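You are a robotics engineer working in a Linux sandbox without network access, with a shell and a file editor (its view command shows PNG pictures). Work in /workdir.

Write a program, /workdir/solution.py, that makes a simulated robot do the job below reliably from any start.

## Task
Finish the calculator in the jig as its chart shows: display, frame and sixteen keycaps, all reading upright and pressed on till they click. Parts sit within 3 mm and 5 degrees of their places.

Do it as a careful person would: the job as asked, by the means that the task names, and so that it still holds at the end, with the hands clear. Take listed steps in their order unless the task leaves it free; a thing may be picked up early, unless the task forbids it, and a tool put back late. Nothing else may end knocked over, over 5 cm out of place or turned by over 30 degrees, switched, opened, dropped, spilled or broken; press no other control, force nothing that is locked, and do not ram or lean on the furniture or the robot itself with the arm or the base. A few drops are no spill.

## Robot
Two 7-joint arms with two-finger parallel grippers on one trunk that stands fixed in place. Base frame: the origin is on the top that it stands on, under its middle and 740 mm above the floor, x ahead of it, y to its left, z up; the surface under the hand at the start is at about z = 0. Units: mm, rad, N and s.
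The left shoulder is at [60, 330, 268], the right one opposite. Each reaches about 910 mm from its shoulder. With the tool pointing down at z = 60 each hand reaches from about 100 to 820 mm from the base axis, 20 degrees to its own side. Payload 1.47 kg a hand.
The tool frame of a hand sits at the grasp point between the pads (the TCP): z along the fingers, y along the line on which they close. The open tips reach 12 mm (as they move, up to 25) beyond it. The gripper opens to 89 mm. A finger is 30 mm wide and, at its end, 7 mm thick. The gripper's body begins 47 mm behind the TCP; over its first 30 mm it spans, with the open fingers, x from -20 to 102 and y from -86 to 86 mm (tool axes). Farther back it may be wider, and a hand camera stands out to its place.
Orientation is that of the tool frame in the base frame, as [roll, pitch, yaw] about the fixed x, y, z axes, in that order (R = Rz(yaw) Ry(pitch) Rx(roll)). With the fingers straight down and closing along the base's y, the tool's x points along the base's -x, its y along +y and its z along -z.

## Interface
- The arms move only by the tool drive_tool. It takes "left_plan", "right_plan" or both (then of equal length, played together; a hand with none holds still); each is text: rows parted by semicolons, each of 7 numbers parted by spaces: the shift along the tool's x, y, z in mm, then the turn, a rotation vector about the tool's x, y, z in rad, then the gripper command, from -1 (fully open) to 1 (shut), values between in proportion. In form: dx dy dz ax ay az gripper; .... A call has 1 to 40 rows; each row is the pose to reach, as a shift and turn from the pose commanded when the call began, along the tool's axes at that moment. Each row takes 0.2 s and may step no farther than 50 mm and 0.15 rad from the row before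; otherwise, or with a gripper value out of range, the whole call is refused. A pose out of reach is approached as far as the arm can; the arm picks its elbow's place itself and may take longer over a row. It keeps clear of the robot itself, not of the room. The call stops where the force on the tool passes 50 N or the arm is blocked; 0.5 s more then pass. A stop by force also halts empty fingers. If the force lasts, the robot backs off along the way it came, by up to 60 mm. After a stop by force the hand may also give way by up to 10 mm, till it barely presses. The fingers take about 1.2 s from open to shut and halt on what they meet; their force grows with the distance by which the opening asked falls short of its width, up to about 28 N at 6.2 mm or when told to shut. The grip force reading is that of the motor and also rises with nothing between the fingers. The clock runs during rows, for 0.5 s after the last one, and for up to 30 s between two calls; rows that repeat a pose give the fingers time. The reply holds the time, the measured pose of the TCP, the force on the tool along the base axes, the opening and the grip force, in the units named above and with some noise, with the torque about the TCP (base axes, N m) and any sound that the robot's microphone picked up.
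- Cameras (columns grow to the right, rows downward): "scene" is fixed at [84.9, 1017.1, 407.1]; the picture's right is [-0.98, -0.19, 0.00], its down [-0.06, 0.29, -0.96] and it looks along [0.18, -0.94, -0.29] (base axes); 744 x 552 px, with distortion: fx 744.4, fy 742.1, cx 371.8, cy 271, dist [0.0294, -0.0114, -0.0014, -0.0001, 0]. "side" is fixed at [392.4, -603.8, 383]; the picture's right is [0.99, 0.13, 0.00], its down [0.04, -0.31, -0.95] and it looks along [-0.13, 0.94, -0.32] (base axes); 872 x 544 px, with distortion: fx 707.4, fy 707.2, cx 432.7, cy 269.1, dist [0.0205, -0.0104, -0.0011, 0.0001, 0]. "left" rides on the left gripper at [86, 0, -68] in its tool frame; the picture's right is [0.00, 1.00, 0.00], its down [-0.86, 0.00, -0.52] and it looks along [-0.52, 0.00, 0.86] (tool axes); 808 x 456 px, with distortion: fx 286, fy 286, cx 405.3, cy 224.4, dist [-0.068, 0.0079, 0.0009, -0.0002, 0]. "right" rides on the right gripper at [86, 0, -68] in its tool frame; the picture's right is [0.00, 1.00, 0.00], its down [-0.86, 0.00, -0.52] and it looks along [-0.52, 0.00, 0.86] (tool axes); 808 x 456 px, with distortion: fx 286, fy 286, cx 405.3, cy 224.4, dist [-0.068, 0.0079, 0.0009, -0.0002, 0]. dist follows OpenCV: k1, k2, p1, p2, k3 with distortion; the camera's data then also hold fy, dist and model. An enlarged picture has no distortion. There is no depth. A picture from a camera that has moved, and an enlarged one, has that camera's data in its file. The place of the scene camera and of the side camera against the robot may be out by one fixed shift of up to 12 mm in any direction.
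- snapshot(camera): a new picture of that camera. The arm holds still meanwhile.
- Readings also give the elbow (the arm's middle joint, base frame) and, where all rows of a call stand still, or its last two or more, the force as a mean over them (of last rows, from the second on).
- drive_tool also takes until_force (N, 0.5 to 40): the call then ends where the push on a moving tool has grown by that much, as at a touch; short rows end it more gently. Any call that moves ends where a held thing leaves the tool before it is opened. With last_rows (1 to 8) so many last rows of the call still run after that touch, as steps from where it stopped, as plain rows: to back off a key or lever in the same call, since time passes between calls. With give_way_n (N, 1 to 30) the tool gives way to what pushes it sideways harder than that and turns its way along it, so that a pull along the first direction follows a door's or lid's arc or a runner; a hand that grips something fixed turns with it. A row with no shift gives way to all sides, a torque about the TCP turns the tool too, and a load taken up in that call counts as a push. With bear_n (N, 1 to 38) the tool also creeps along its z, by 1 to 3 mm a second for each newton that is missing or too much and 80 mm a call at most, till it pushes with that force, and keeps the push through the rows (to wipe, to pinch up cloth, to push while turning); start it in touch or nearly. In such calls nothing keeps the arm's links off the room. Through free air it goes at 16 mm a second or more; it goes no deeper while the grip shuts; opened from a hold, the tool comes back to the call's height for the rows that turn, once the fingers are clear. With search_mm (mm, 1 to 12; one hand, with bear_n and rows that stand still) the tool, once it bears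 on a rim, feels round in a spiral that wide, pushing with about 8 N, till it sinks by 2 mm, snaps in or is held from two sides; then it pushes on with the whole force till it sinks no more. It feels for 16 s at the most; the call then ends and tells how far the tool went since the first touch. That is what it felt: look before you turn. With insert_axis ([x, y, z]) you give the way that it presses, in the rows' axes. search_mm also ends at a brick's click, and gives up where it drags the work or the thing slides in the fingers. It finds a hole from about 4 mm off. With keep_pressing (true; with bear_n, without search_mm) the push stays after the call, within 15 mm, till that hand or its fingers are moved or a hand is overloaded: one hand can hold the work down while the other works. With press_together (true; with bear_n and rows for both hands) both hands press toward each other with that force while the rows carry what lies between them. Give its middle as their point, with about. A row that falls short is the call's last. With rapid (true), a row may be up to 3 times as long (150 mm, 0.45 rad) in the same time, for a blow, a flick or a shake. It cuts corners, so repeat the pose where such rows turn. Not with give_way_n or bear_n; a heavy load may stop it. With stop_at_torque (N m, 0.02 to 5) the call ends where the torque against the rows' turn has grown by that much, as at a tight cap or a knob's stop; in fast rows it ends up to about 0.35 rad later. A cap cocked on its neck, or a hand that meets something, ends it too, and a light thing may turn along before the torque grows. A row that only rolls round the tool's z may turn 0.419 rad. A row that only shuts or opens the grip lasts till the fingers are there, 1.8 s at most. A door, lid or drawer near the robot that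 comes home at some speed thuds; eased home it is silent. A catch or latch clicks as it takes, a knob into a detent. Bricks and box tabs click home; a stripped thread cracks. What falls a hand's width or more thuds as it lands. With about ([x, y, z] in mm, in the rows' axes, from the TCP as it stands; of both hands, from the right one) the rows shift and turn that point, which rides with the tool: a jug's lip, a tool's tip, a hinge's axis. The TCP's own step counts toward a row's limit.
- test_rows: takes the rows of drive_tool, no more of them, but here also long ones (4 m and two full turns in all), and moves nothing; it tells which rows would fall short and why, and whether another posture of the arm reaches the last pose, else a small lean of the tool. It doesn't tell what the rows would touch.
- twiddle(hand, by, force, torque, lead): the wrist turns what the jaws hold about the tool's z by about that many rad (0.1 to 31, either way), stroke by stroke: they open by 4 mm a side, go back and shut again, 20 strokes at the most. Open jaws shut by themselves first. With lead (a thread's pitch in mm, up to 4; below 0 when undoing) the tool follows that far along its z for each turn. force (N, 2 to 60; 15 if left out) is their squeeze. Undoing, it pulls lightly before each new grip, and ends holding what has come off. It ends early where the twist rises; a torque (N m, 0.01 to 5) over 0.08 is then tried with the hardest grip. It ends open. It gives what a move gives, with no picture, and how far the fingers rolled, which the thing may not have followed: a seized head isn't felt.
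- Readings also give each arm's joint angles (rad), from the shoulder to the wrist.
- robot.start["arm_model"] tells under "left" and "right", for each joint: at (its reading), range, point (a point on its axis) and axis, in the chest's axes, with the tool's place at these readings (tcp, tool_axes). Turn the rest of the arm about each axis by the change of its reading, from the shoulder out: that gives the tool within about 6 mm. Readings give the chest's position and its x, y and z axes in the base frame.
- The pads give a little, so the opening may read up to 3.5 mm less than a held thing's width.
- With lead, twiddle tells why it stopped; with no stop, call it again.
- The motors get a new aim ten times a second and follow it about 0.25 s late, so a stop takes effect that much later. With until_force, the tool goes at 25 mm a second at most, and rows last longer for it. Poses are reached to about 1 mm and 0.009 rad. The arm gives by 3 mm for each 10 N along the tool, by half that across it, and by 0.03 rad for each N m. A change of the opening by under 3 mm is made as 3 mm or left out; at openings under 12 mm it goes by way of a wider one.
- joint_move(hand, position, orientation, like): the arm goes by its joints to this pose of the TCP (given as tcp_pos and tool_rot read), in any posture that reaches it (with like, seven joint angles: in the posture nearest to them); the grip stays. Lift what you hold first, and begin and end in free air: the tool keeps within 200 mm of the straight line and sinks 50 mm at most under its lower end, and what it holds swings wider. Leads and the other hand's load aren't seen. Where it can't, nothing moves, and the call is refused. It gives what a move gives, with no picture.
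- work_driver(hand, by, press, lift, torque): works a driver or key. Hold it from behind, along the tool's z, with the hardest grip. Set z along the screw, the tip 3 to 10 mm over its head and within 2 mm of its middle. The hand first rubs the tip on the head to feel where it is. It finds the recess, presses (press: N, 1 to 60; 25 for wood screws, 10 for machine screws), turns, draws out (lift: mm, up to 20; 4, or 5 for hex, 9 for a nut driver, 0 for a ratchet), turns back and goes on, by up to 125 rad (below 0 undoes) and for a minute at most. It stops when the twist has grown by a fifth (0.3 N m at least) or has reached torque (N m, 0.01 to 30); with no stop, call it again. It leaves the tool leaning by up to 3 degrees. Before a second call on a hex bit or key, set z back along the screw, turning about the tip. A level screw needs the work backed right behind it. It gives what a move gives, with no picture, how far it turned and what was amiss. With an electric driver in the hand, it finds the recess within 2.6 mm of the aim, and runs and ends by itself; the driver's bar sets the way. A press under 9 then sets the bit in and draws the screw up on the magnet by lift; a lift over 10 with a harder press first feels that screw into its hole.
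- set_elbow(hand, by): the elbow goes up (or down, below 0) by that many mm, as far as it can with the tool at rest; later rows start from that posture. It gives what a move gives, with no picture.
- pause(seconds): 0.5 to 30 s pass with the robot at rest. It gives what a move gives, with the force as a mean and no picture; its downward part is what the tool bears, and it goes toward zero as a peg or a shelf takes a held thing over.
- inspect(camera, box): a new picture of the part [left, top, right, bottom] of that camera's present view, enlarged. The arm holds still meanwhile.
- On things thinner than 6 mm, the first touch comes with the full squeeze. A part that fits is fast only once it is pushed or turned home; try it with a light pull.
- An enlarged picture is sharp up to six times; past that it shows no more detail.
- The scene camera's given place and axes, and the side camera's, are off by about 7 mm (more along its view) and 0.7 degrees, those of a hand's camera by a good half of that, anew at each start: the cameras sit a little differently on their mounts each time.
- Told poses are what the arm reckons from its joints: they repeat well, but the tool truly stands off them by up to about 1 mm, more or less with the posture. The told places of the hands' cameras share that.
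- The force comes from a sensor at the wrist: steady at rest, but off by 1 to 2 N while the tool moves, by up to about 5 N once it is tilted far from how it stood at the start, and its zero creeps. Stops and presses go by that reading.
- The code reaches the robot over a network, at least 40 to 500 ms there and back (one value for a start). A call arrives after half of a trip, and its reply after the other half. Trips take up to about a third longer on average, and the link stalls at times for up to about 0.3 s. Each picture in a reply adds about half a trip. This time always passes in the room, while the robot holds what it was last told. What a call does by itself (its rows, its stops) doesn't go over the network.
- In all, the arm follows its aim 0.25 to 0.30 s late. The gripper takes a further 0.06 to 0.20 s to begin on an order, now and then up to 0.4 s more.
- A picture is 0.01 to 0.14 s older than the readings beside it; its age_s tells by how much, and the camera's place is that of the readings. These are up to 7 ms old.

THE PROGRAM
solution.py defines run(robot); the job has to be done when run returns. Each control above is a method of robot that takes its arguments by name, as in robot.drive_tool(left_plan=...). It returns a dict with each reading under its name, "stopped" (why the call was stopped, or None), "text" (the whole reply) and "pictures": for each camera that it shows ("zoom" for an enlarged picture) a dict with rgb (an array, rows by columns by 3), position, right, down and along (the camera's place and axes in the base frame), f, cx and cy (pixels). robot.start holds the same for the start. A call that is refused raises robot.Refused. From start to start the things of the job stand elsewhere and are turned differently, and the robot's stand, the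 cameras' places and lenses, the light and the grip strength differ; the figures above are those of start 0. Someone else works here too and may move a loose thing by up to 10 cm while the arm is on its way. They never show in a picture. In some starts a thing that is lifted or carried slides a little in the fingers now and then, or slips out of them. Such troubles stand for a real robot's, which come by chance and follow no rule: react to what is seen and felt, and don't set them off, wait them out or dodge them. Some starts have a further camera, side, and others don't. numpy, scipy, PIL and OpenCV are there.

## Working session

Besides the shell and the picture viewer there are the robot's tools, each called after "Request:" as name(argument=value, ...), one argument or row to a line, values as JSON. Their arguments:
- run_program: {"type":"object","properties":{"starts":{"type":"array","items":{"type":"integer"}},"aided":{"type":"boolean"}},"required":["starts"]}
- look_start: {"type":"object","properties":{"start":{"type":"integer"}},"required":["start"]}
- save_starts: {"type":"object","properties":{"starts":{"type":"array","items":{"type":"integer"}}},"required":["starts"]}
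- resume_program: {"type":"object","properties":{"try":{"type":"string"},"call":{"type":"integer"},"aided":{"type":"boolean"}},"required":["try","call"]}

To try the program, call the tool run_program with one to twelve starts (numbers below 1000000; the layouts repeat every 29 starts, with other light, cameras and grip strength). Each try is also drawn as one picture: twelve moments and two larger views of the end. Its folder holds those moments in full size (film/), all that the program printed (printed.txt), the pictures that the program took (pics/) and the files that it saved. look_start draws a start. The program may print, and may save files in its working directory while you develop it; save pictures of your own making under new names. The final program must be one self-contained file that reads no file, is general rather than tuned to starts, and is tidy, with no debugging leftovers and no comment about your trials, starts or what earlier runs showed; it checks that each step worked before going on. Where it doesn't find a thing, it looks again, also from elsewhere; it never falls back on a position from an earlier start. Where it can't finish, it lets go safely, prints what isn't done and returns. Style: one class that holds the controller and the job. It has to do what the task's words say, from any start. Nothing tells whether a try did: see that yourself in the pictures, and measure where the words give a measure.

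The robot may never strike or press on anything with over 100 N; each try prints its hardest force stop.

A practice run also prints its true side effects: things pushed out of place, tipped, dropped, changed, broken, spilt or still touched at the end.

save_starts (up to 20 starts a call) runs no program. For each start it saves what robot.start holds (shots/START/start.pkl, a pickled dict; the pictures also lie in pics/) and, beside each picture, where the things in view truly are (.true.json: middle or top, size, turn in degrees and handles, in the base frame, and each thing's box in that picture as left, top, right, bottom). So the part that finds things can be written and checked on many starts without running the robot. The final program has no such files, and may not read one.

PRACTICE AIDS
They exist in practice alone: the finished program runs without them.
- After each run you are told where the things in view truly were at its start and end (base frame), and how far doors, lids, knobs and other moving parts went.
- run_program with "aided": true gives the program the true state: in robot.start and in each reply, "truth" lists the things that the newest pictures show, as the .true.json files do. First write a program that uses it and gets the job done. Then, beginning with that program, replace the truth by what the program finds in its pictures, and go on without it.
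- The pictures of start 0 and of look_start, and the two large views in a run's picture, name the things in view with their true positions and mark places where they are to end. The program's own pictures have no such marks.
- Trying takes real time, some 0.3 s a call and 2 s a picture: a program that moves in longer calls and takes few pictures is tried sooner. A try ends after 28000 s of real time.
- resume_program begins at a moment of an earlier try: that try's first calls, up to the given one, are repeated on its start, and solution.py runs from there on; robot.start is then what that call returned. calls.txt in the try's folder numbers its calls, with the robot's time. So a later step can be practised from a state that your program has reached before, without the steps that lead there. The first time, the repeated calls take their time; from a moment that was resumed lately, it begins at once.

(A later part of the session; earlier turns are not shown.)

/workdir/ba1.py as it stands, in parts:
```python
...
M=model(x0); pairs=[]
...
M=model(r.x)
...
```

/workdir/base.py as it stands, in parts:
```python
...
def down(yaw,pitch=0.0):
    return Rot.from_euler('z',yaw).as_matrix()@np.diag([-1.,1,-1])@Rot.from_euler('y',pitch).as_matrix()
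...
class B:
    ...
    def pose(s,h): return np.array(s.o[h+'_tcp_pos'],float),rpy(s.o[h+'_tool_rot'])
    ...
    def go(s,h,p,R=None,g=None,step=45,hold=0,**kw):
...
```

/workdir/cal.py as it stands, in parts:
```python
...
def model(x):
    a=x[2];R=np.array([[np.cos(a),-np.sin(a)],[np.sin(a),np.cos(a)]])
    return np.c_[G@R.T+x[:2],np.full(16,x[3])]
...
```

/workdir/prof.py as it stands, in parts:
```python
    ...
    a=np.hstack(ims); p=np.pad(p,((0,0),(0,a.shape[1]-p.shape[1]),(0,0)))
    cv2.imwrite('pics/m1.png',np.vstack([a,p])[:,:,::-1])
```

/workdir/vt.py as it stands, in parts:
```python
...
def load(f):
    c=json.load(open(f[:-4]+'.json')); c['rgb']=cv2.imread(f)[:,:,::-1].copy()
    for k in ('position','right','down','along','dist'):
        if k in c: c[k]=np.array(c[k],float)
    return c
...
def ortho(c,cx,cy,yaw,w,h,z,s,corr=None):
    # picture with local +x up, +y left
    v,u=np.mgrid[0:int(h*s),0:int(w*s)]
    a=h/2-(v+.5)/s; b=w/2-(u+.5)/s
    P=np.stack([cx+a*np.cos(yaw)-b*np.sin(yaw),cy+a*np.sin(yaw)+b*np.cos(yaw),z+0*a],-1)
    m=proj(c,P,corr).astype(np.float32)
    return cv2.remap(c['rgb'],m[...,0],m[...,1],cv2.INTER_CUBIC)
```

```bash
cd /workdir && cat runs/009_start0/printed.txt | sed 's/ q \[[^]]*\]//' | cut -c1-300 | grep -v '^right_' | head -70; tail -3 runs/009_start0/calls.txt
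```

```text
time_s: 143.1
left_tcp_pos: [322.8, 183.8, 62.7]
left_tool_rot: [3.133, 0.002, 0.003]
left_ft_force: [0.1, 0.2, -0.1]
left_mean force: [0.03, 0.14, -0.07]
left_wrist_torque: [-0.03, 0.01, 0.0]
left_width: 0.0
left_grip_force: 23.2
left_joint angles: [1.621, -0.578, -1.255, 2.784, -0.845, 0.752, 1.114]
left_elbow: [117.1, 473.9, 522.1]
left joints allow a turn about the tool's z of: [4.363, -2.269]
chest position: [0.0, -0.0, 267.9]
chest axes: [[1.0, 0.0, 0.0], [0.0, 1.0, 0.0], [0.0, 0.0, 1.0]]
go [323.1 183.5  56. ]  left -> [323.0, 183.6, 62.5] [3.133, 0.002, 0.003] F [0.0, 0.0, 2.4] w 0.0 22.3 t 144.3 real 0.6 []
go [323.1 183.5  55. ]  left -> [323.3, 183.5, 62.4] [3.133, 0.002, 0.003] F [-1.1, 0.8, 6.0] w 0.0 21.5 t 145.5 real 0.7 []
go [323.1 183.5  54. ]  left -> [323.8, 183.4, 62.6] [3.131, 0.002, 0.003] F [-1.7, -0.2, 8.6] w 0.0 21.8 t 146.7 real 0.7 []
go [323.1 183.5  53. ]  left -> [323.9, 183.0, 62.5] [3.134, 0.002, 0.003] F [-1.9, 2.5, 11.9] w 0.0 21.7 t 147.9 real 0.7 []
go [323.1 183.5  52. ]  left -> [324.0, 183.1, 62.4] [3.133, 0.002, 0.003] F [-2.5, 1.6, 14.7] w 0.0 22.5 t 149.1 real 0.7 []
go [323.1 183.5  51. ]  left -> [324.0, 183.1, 62.4] [3.133, 0.002, 0.003] F [-3.5, 2.8, 18.3] w 0.0 22.5 t 150.3 real 0.7 []
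go [323.1 183.5  50. ]  left -> [324.1, 183.0, 62.4] [3.133, 0.002, 0.003] F [-3.5, 2.2, 17.6] w 0.0 22.2 t 151.5 real 0.7 []
go [323.1 183.5  49. ]  left -> [324.3, 183.0, 62.3] [3.133, 0.002, 0.003] F [-4.5, 3.0, 20.9] w 0.0 22.0 t 152.7 real 0.7 []
go [323.1 183.5  48. ]  left -> [324.1, 183.0, 61.9] [3.133, 0.003, 0.003] F [-5.8, 3.9, 24.3] w 0.0 22.2 t 153.9 real 0.6 []
go [323.1 183.5  47. ]  left -> [324.2, 182.9, 61.9] [3.133, 0.003, 0.003] F [-7.0, 4.8, 27.6] w 0.0 21.8 t 155.1 real 0.6 []
go [323.1 183.5  46. ]  left -> [324.2, 182.8, 61.8] [3.135, 0.005, 0.004] F [-8.2, 5.7, 30.9] w 0.0 22.2 t 156.3 real 0.6 []
go [323.1 183.5  45. ]  left -> [324.2, 183.0, 62.3] [3.138, 0.01, 0.005] F [-0.7, 0.3, 2.4] w 0.0 21.8 t 157.1 real 0.5 ['stops so far: 1, the hardest at 65 N', 'stopped in row 2 (left hand): the force on the tool passed its limit at 65 N (the readings are from after the stop); the commanded pose i
time_s: 157.1
left_tcp_pos: [324.2, 183.0, 62.3]
left_tool_rot: [3.138, 0.01, 0.005]
left_ft_force: [-0.7, 0.3, 2.4]
left_wrist_torque: [-0.06, -0.01, 0.01]
left_width: 0.0
left_grip_force: 21.8
left_joint angles: [1.639, -0.564, -1.265, 2.772, -0.826, 0.754, 1.103]
left_elbow: [120.0, 470.0, 523.8]
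left joints allow a turn about the tool's z of: [4.363, -2.269]
chest position: [0.0, -0.0, 267.9]
chest axes: [[1.0, 0.0001, 0.0], [-0.0001, 1.0, 0.0], [0.0, 0.0, 1.0]]
stops so far: 1, the hardest at 65 N
stopped in row 2 (left hand): the force on the tool passed its limit at 65 N (the readings are from after the stop); the commanded pose is now the measured one
go [323.1 183.5  57. ]  left -> [324.5, 182.6, 62.0] [3.136, 0.008, 0.003] F [-3.9, 3.0, 18.5] w 0.0 21.4 t 158.3 real 0.6 ['stops so far: 1, the hardest at 65 N']
go [323.1 183.5  58. ]  left -> [324.4, 182.6, 62.1] [3.136, 0.008, 0.003] F [-3.3, 2.6, 16.1] w 0.0 21.7 t 159.5 real 0.6 ['stops so far: 1, the hardest at 65 N']
go [323.1 183.5  59. ]  left -> [324.4, 182.7, 62.2] [3.136, 0.008, 0.003] F [-2.3, 1.8, 13.0] w 0.0 22.4 t 160.7 real 0.9 ['stops so far: 1, the hardest at 65 N']
go [323.1 183.5  60. ]  left -> [324.3, 182.8, 62.3] [3.136, 0.007, 0.003] F [-1.2, 0.9, 9.7] w 0.0 22.3 t 161.9 real 0.7 ['stops so far: 1, the hardest at 65 N']
go [323.1 183.5  57. ]  left -> [324.5, 182.6, 62.0] [3.136, 0.008, 0.003] F [-4.1, 3.4, 19.0] w 0.0 22.5 t 163.1 real 0.6 ['stops so far: 1, the hardest at 65 N']
go [323.1 183.5  57. ]  left -> [324.6, 182.8, 62.8] [3.136, 0.008, 0.003] F [0.3, 0.1, 0.0] w 23.9 0.1 t 166.0 real 1.0 ['stops so far: 1, the hardest at 65 N']
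go [323.1 183.5  80. ]  left -> [323.6, 183.3, 79.0] [3.136, 0.008, 0.003] F [0.2, 0.1, -0.2] w 23.9 0.1 t 166.8 real 0.3 ['stops so far: 1, the hardest at 65 N']
go [323.1 183.5  80. ]  left -> [323.7, 183.2, 78.9] [3.136, 0.008, 0.003] F [0.2, 0.0, -0.3] w 0.0 22.7 t 169.0 real 0.6 ['stops so far: 1, the hardest at 65 N']
go [323.1 183.5  66. ]  left -> [323.3, 182.9, 65.1] [3.138, 0.008, 0.003] F [0.0, -0.1, 0.2] w 0.0 22.6 t 169.9 real 0.3 ['stops so far: 1, the hardest at 65 N']
go [323.1 183.5  63. ]  left -> [323.4, 182.9, 62.8] [3.136, 0.008, 0.003] F [0.1, 0.3, 1.8] w 0.0 22.3 t 171.2 real 0.6 ['stops so far: 1, the hardest at 65 N']
go [323.1 183.5  62. ]  left -> [323.5, 182.8, 62.8] [3.136, 0.008, 0.003] F [-0.4, 0.5, 3.2] w 0.0 22.0 t 172.4 real 0.6 ['stops so far: 1, the hardest at 65 N']
go [323.1 183.5  61. ]  left -> [323.7, 182.5, 62.7] [3.136, 0.008, 0.003] F [-1.2, 1.0, 6.0] w 0.0 22.0 t 173.6 real 0.6 ['stops so far: 1, the hardest at 65 N']
go [323.1 183.5  60. ]  left -> [323.8, 182.5, 62.6] [3.135, 0.008, 0.003] F [-2.1, 0.1, 8.8] w 0.0 22.0 t 174.8 real 0.7 ['stops so far: 1, the hardest at 65 N']
go [323.1 183.5  59. ]  left -> [323.9, 182.4, 62.5] [3.135, 0.01, 0.003] F [-3.3, 0.6, 11.8] w 0.0 22.3 t 176.1 real 0.7 ['stops so far: 1, the hardest at 65 N']
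go [323.1 183.5  58. ]  left -> [323.9, 182.1, 62.3] [3.135, 0.01, 0.003] F [-4.3, 1.4, 15.0] w 0.0 21.8 t 177.3 real 0.6 ['stops so far: 1, the hardest at 65 N']
go [323.1 183.5  57. ]  left -> [324.0, 181.9, 62.3] [3.136, 0.01, 0.003] F [-5.5, 2.5, 18.4] w 0.0 21.8 t 178.4 real 0.6 ['stops so far: 1, the hardest at 65 N']
go [323.1 183.5  56. ]  left -> [324.0, 181.8, 62.2] [3.136, 0.01, 0.002] F [-6.6, 3.6, 21.6] w 0.0 21.6 t 179.6 real 0.7 ['stops so far: 1, the hardest at 65 N']
go [323.1 183.5  55. ]  left -> [324.1, 181.7, 62.1] [3.138, 0.012, 0.002] F [-7.9, 4.8, 25.1] w 0.0 21.7 t 180.8 real 0.6 ['stops so far: 1, the hardest at 65 N']
go [323.1 183.5  54. ]  left -> [324.0, 181.8, 62.1] [3.136, 0.009, 0.002] F [-6.9, 4.0, 26.9] w 0.0 21.5 t 182.0 real 0.6 ['stops so far: 1, the hardest at 65 N']
go [323.1 183.5  53. ]  left -> [324.2, 181.6, 62.0] [3.138, 0.012, 0.002] F [-10.0, 6.3, 31.5] w 0.0 21.9 t 183.3 real 0.6 ['stops so far: 1, the hardest at 65 N']
go [323.1 183.5  52. ]  left -> [324.1, 181.6, 62.0] [3.136, 0.01, 0.002] F [-9.2, 5.4, 33.5] w 0.0 21.9 t 184.4 real 0.6 ['stops so far: 1, the hardest at 65 N']
go [323.1 183.5  51. ]  left -> [324.1, 181.6, 61.9] [3.136, 0.01, 0.002] F [-10.3, 6.1, 36.6] w 0.0 22.2 t 185.7 real 0.6 ['stops so far: 1, the hardest at 65 N']
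go [323.1 183.5  80. ]  left -> [323.5, 183.5, 79.4] [3.134, 0.007, 0.004] F [-0.1, 0.0, -0.3] w 0.0 22.8 t 186.4 real 0.4 ['stops so far: 1, the hardest at 65 N']
120 184.4 s drive_tool
121 185.7 s drive_tool
122 186.4 s drive_tool
```

```bash
cd /workdir && grep -n -i -E "click|sound|heard" runs/00[789]_start0/printed.txt | cut -c1-600; grep -n "until_force" runs/008_start0/printed.txt | cut -c200-700; sed -n 70,90p runs/008_start0/calls.txt;  sed -n 70,90p runs/009_start0/calls.txt; ls runs/009_start0/pics
```

```text
topped in row 9 (left hand): the force on the tool changed by as much as was asked; the commanded pose now lies on the row's line, as far along as the tool got"]
 ["stopped in row 10 (left hand): the force on the tool changed by as much as was asked; the commanded pose now lies on the row's line, as far along as the tool got"]
["stopped in row 11 (left hand): the force on the tool changed by as much as was asked; the commanded pose now lies on the row's line, as far along as the tool got"]
 ["stopped in row 9 (left hand): the force on the tool changed by as much as was asked; the commanded pose now lies on the row's line, as far along as the tool got"]
stopped in row 9 (left hand): the force on the tool changed by as much as was asked; the commanded pose now lies on the row's line, as far along as the tool got"]
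7 ["stopped in row 17 (left hand): the force on the tool changed by as much as was asked; the commanded pose now lies on the row's line, as far along as the tool got"]
70 123.9 s drive_tool
71 124.7 s drive_tool
72 125.9 s drive_tool
73 128.2 s drive_tool
74 129.0 s drive_tool
75 130.2 s drive_tool
76 134.1 s drive_tool
77 134.9 s drive_tool
78 134.9 s inspect
79 136.2 s drive_tool
80 137.4 s drive_tool
81 138.6 s drive_tool
82 139.8 s drive_tool
83 141.0 s drive_tool
84 142.2 s drive_tool
85 143.3 s drive_tool
86 144.6 s drive_tool
87 145.8 s drive_tool
88 146.9 s drive_tool
89 148.1 s drive_tool
90 149.3 s drive_tool
70 124.0 s drive_tool
71 124.8 s drive_tool
72 126.0 s drive_tool
73 128.2 s drive_tool
74 129.0 s drive_tool
75 130.2 s drive_tool
76 132.7 s drive_tool
77 133.4 s drive_tool
78 133.5 s inspect
79 134.7 s drive_tool
80 135.9 s drive_tool
81 137.1 s drive_tool
82 138.3 s drive_tool
83 139.5 s drive_tool
84 140.7 s drive_tool
85 141.9 s drive_tool
86 143.1 s drive_tool
87 144.3 s drive_tool
88 145.5 s drive_tool
89 146.7 s drive_tool
90 147.9 s drive_tool
134_zoom.json
134_zoom.png
```

```bash
cd /workdir && cat > probe6.py <<'E'
def run(robot):
    b=B(robot); h='left'; pi=np.pi; b.g[h]=1; print(robot.start['left_width'])
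    x=np.array([308.6365, 169.4572, 0.0001, 27.7723]); M=model(x); p=M[9]*[1,1,0]; z=np.array([0,0,1.])
    b.cmd[h]=(np.array([350,170,100.]),down(pi))
    b.go(h,p+z*75,down(pi/2)); b.go(h,p+z*66,hold=2)
    robot.inspect(camera=h,box=[305,170,505,320])
    o=b.go(h,p+z*66,hold=3,bear_n=10,search_mm=3); print(o['text'])
    robot.inspect(camera=h,box=[305,170,505,320])
    p=b.pose(h)[0]
    for zz in np.arange(0,10,1.0):
        b.go(h,p-z*zz,hold=2)
        if b.o['left_ft_force'][2]>25: break
    print(b.o['text'])
    for zz in (0,1,2,3): b.go(h,p+z*zz,hold=2)
    b.go(h,p,hold=2)
    b.go(h,p,g=0.45,hold=4)
    b.go(h,p+z*20); b.go(h,p+z*20,g=1,hold=4)
    robot.inspect(camera=h,box=[305,170,505,320])
    b.go(h,p*[1,1,0]+z*66);
    b.go(h,p*[1,1,0]+z*50,step=1,until_force=20)
    b.go(h,p+z*30)
E
cat base.py cal.py probe6.py > solution.py; cat > pl.sh <<'E'
#!/bin/bash
d=$(ls -d runs/*_start* | tail -1); echo $d; sed 's/ q \[[^]]*\]//' $d/printed.txt | grep -v -E '^(right_|chest|left_elbow|left_joint|left joints)' | cut -c1-${1:-400}
E
chmod +x pl.sh
```

```text
(no output)
```

Request:
resume_program(
  try="runs/007_start0",
  call=56,
)

```text
start 0: the program ran to its end; ended at 141 s after 27 calls; force stops 0; side effects: none; picture: runs/010_start0/film.png
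truly, at the start (base frame, mm): display module middle [477.0, 355.0, 6.0], turned 62.0 degrees; display frame middle [477.0, -14.0, 7.0], turned -87.0 degrees; seven keycap middle [138.0, 227.0, 7.0], turned 8.0 degrees; eight keycap middle [138.0, 79.0, 7.0], turned 131.0 degrees; nine keycap middle [205.0, 371.0, 7.0], turned -93.0 degrees; divide keycap middle [189.0, 203.0, 7.0], turned -43.0 degrees; four keycap middle [136.0, 267.0, 7.0], turned -174.0 degrees; five keycap middle [403.0, 302.0, 7.0], turned -178.0 degrees; six keycap middle [290.0, 355.0, 7.0], turned 154.0 degrees; times keycap middle [505.0, 181.0, 7.0], turned 163.0 degrees; one keycap middle [243.0, 16.0, 7.0], turned -77.0 degrees; two keycap middle [313.0, 285.0, 7.0], turned -30.0 degrees; three keycap middle [187.0, 287.0, 7.0], turned -32.0 degrees; minus keycap middle [337.0, 39.0, 7.0], turned 155.0 degrees; clear keycap middle [301.0, -43.0, 7.0], turned 42.0 degrees; zero keycap middle [334.0, 325.0, 7.0], turned -80.0 degrees
truly, at the end (base frame, mm): display module middle [477.0, 355.0, 6.0], turned 62.0 degrees; display frame middle [477.0, -14.0, 7.0], turned -87.0 degrees; seven keycap middle [138.0, 227.0, 7.0], turned 8.0 degrees; eight keycap middle [138.0, 79.0, 7.0], turned 131.0 degrees; nine keycap middle [205.0, 371.0, 7.0], turned -93.0 degrees; divide keycap middle [189.0, 203.0, 7.0], turned -43.0 degrees; four keycap middle [136.0, 267.0, 7.0], turned -174.0 degrees; five keycap middle [403.0, 302.0, 7.0], turned -178.0 degrees; six keycap middle [290.0, 355.0, 7.0], turned 154.0 degrees; times keycap middle [505.0, 181.0, 7.0], turned 163.0 degrees; one keycap middle [243.0, 16.0, 7.0], turned -77.0 degrees; two keycap middle [294.0, 184.0, 32.0], turned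 -90.0 degrees; three keycap middle [187.0, 287.0, 7.0], turned -32.0 degrees; minus keycap middle [337.0, 39.0, 7.0], turned 155.0 degrees; clear keycap middle [301.0, -43.0, 7.0], turned 42.0 degrees; zero keycap middle [334.0, 325.0, 7.0], turned -80.0 degrees
right_grip_force: 0.0
right_joint angles: [-1.784, -0.314, -0.068, 2.152, -0.019, 1.304, -0.274]
right_elbow: [64.8, -288.9, 563.0]
left joints allow a turn about the tool's z of: [2.967, -3.84]
chest position: [-0.1, -0.0, 267.9]
chest axes: [[1.0, 0.0, 0.0003], [0.0, 1.0, 0.0002], [-0.0003, -0.0002, 1.0]]
go [294.2 184.8  56.9]  left -> [294.7, 184.7, 56.6] [-3.138, 0.007, -1.571] F [-0.5, 0.9, 0.5] w 18.7 27.7 q [1.728, -0.925, -1.349, 2.826, -1.15, 1.033, -0.202] t 127.0 real 0.6 []
go [294.2 184.8  57.9]  left -> [294.6, 184.8, 57.1] [-3.138, 0.009, -1.571] F [-0.1, 0.4, -1.5] w 18.7 28.0 q [1.728, -0.925, -1.346, 2.824, -1.147, 1.035, -0.202] t 128.2 real 0.8 []
go [294.2 184.8  58.9]  left -> [294.1, 184.8, 58.0] [-3.14, 0.009, -1.571] F [-0.1, 0.3, -2.1] w 18.7 27.9 q [1.726, -0.927, -1.342, 2.824, -1.143, 1.038, -0.206] t 129.3 real 0.6 []
go [294.2 184.8  59.9]  left -> [294.3, 185.2, 59.5] [-3.14, 0.009, -1.571] F [0.2, 0.2, -2.2] w 18.7 27.7 q [1.721, -0.929, -1.333, 2.824, -1.136, 1.044, -0.208] t 130.5 real 0.6 []
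go [294.2 184.8  56.9]  left -> [294.6, 184.8, 56.7] [-3.136, 0.005, -1.571] F [0.6, 0.0, -0.7] w 18.7 28.1 q [1.724, -0.923, -1.347, 2.827, -1.15, 1.031, -0.204] t 131.7 real 0.6 []
go [294.2 184.8  56.9]  left -> [294.5, 184.8, 56.7] [-3.136, 0.005, -1.571] F [0.2, 0.1, 0.1] w 23.9 0.1 q [1.724, -0.923, -1.347, 2.827, -1.15, 1.031, -0.204] t 133.7 real 0.6 []
go [294.2 184.8  76.9]  left -> [293.8, 185.2, 77.0] [-3.136, 0.005, -1.571] F [0.2, 0.1, 0.0] w 23.9 0.1 q [1.681, -0.972, -1.251, 2.822, -1.084, 1.103, -0.229] t 134.5 real 0.5 []
go [294.2 184.8  76.9]  left -> [293.9, 185.2, 76.9] [-3.136, 0.005, -1.571] F [0.3, 0.1, 0.0] w 0.0 22.8 q [1.682, -0.972, -1.253, 2.82, -1.084, 1.103, -0.229] t 136.7 real 0.6 []
go [294.2 184.8  66. ]  left -> [294.5, 184.7, 66.2] [-3.136, 0.005, -1.571] F [0.2, -0.1, 0.3] w 0.0 22.1 q [1.703, -0.944, -1.302, 2.824, -1.119, 1.063, -0.215] t 137.5 real 0.3 []
go [294.2 184.8  50. ] {'until_force': 20} left -> [294.3, 184.6, 62.8] [-3.136, 0.005, -1.571] F [-0.1, 0.0, 1.2] w 0.0 22.4 q [1.709, -0.932, -1.316, 2.826, -1.126, 1.047, -0.213] t 140.2 real 1.1 ["stopped in row 10 (left hand): the force on the tool changed by as much as was asked; the commanded pose now lies on the row's line, as far along as the tool got"]
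go [294.2 184.8  86.9]  left -> [293.6, 184.9, 86.4] [-3.135, 0.004, -1.571] F [0.0, 0.4, 0.0] w 0.0 22.8 q [1.66, -0.974, -1.204, 2.819, -1.042, 1.117, -0.244] t 141.0 real 0.4 []
```

```bash
cd /workdir && ./pl.sh
```

```text
runs/010_start0
18.7
go [294.1 183.5  75. ]  left -> [294.0, 184.3, 75.5] [3.138, -0.004, -1.573] F [0.0, 0.1, -0.3] w 18.7 28.1 t 107.8 real 1.3 []
go [294.1 183.5  66. ]  left -> [293.3, 184.3, 66.3] [3.138, -0.004, -1.571] F [0.1, 0.0, 0.0] w 18.7 28.1 t 109.0 real 0.7 []
go [294.1 183.5  66. ] {'bear_n': 10, 'search_mm': 3} left -> [294.2, 184.8, 56.9] [-3.138, 0.007, -1.571] F [-0.4, 1.2, 0.9] w 18.7 27.7 t 113.5 real 2.1 ['the left tool went since the first touch: [-0.2, 0.2, -1.0]', 'heard: snap', 'stopped in row 4 (left hand): it sank and bears again, or is held from two sides; the commanded pose is now the measured one']
time_s: 113.5
left_tcp_pos: [294.2, 184.8, 56.9]
left_tool_rot: [-3.138, 0.007, -1.571]
left_ft_force: [-0.4, 1.2, 0.9]
left_mean force: [0.03, 2.81, 6.16]
left_wrist_torque: [-0.12, 0.02, 0.02]
left_width: 18.7
left_grip_force: 27.7
the left tool went since the first touch: [-0.2, 0.2, -1.0]
heard: snap
stopped in row 4 (left hand): it sank and bears again, or is held from two sides; the commanded pose is now the measured one
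go [294.2 184.8  56.9]  left -> [294.2, 184.8, 56.9] [-3.138, 0.005, -1.571] F [-0.9, 1.0, 0.4] w 18.7 27.7 t 114.9 real 0.7 []
go [294.2 184.8  55.9]  left -> [294.2, 184.8, 56.8] [-3.138, 0.007, -1.571] F [-1.4, 1.7, 3.2] w 18.7 27.6 t 116.1 real 0.6 []
go [294.2 184.8  54.9]  left -> [294.3, 184.8, 56.8] [-3.138, 0.007, -1.571] F [-2.1, 2.6, 6.2] w 18.7 28.0 t 117.3 real 0.5 []
go [294.2 184.8  53.9]  left -> [294.3, 184.8, 56.8] [-3.138, 0.007, -1.571] F [-3.0, 3.6, 9.4] w 18.7 28.0 t 118.5 real 0.5 []
go [294.2 184.8  52.9]  left -> [294.4, 184.8, 56.8] [-3.138, 0.007, -1.571] F [-3.8, 4.4, 12.5] w 18.7 28.1 t 119.8 real 0.6 []
go [294.2 184.8  51.9]  left -> [294.5, 184.8, 56.8] [-3.138, 0.007, -1.571] F [-4.6, 5.4, 15.5] w 18.7 28.0 t 121.0 real 0.8 []
go [294.2 184.8  50.9]  left -> [294.5, 184.8, 56.8] [-3.138, 0.009, -1.571] F [-5.4, 6.3, 18.6] w 18.7 28.2 t 122.2 real 0.6 []
go [294.2 184.8  49.9]  left -> [294.6, 184.7, 56.8] [-3.138, 0.009, -1.571] F [-6.1, 7.3, 21.7] w 18.7 27.5 t 123.4 real 0.6 []
go [294.2 184.8  48.9]  left -> [294.7, 184.7, 56.8] [-3.14, 0.009, -1.571] F [-6.8, 8.1, 24.9] w 18.7 28.2 t 124.6 real 0.7 []
go [294.2 184.8  47.9]  left -> [294.7, 184.6, 56.6] [-3.14, 0.009, -1.571] F [-7.7, 9.0, 28.0] w 18.7 27.5 t 125.8 real 0.7 []
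time_s: 125.8
left_tcp_pos: [294.7, 184.6, 56.6]
left_tool_rot: [-3.14, 0.009, -1.571]
left_ft_force: [-7.7, 9.0, 28.0]
left_mean force: [-7.66, 9.07, 27.99]
left_wrist_torque: [0.06, 0.2, 0.01]
left_width: 18.7
left_grip_force: 27.5
go [294.2 184.8  56.9]  left -> [294.7, 184.7, 56.6] [-3.138, 0.007, -1.571] F [-0.5, 0.9, 0.5] w 18.7 27.7 t 127.0 real 0.6 []
go [294.2 184.8  57.9]  left -> [294.6, 184.8, 57.1] [-3.138, 0.009, -1.571] F [-0.1, 0.4, -1.5] w 18.7 28.0 t 128.2 real 0.8 []
go [294.2 184.8  58.9]  left -> [294.1, 184.8, 58.0] [-3.14, 0.009, -1.571] F [-0.1, 0.3, -2.1] w 18.7 27.9 t 129.3 real 0.6 []
go [294.2 184.8  59.9]  left -> [294.3, 185.2, 59.5] [-3.14, 0.009, -1.571] F [0.2, 0.2, -2.2] w 18.7 27.7 t 130.5 real 0.6 []
go [294.2 184.8  56.9]  left -> [294.6, 184.8, 56.7] [-3.136, 0.005, -1.571] F [0.6, 0.0, -0.7] w 18.7 28.1 t 131.7 real 0.6 []
go [294.2 184.8  56.9]  left -> [294.5, 184.8, 56.7] [-3.136, 0.005, -1.571] F [0.2, 0.1, 0.1] w 23.9 0.1 t 133.7 real 0.6 []
go [294.2 184.8  76.9]  left -> [293.8, 185.2, 77.0] [-3.136, 0.005, -1.571] F [0.2, 0.1, 0.0] w 23.9 0.1 t 134.5 real 0.5 []
go [294.2 184.8  76.9]  left -> [293.9, 185.2, 76.9] [-3.136, 0.005, -1.571] F [0.3, 0.1, 0.0] w 0.0 22.8 t 136.7 real 0.6 []
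go [294.2 184.8  66. ]  left -> [294.5, 184.7, 66.2] [-3.136, 0.005, -1.571] F [0.2, -0.1, 0.3] w 0.0 22.1 t 137.5 real 0.3 []
go [294.2 184.8  50. ] {'until_force': 20} left -> [294.3, 184.6, 62.8] [-3.136, 0.005, -1.571] F [-0.1, 0.0, 1.2] w 0.0 22.4 t 140.2 real 1.1 ["stopped in row 10 (left hand): the force on the tool changed by as much as was asked; the commanded pose now lies on the row's line, as far along as the tool got"]
go [294.2 184.8  86.9]  left -> [293.6, 184.9, 86.4] [-3.135, 0.004, -1.571] F [0.0, 0.4, 0.0] w 0.0 22.8 t 141.0 real 0.4 []
```

```bash
cd /workdir && cat > meas.py <<'E'
from vt import *
x=np.array([308.6365, 169.4572, 0.0001, 27.7723, -0.3255, -1.1288, 6.328, 0.0021, 0.003, -0.0051]); corr=x[4:]
fs=sorted(glob.glob('runs/007_start0/pics/*zoom.png')); print([f[-12:] for f in fs])
cs=[load(f) for f in fs]
def grid(im,w,h,s,step=10,c0=0):
    im=(255*(im/255.)**0.7).astype(np.uint8); g=im.copy()
    for a in np.arange(-200,200,step):
        u=int(round((w/2-a)*s-.5)); v=int(round((h/2-(a-c0))*s-.5))
        cv2.line(g,(u,0),(u,g.shape[0]),(0,255,255)); cv2.line(g,(0,v),(g.shape[1],v),(0,255,255))
        cv2.putText(im,str(a),(u-8,10),0,0.33,(255,0,0)); cv2.putText(im,str(a),(0,v),0,0.33,(255,0,0))
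    return cv2.addWeighted(im,0.85,g,0.15,0)
a=grid(ortho(cs[1],x[0]+30,x[1],0,170,240,21,5,corr),170,240,5,c0=30)
b=grid(ortho(cs[8],477,355,np.radians(62+90),130,60,11,7,corr),130,60,7)
c=grid(ortho(cs[7],477,-14,np.radians(-87+90),130,60,14,7,corr),130,60,7)
d=grid(ortho(cs[9],x[0]+100,x[1],0,130,51,21,7,corr),130,51,7,c0=100)
r=np.vstack([b,c,d]); r=np.pad(r,((0,a.shape[0]-r.shape[0]),(0,0),(0,0)))
cv2.imwrite('pics/m1.png',np.hstack([a,r])[:,:,::-1])
E
python3 meas.py
```

```text
['004_zoom.png', '006_zoom.png', '009_zoom.png', '011_zoom.png', '014_zoom.png', '016_zoom.png', '019_zoom.png', '021_zoom.png', '024_zoom.png', '027_zoom.png', '059_zoom.png', '064_zoom.png', '069_zoom.png']
```

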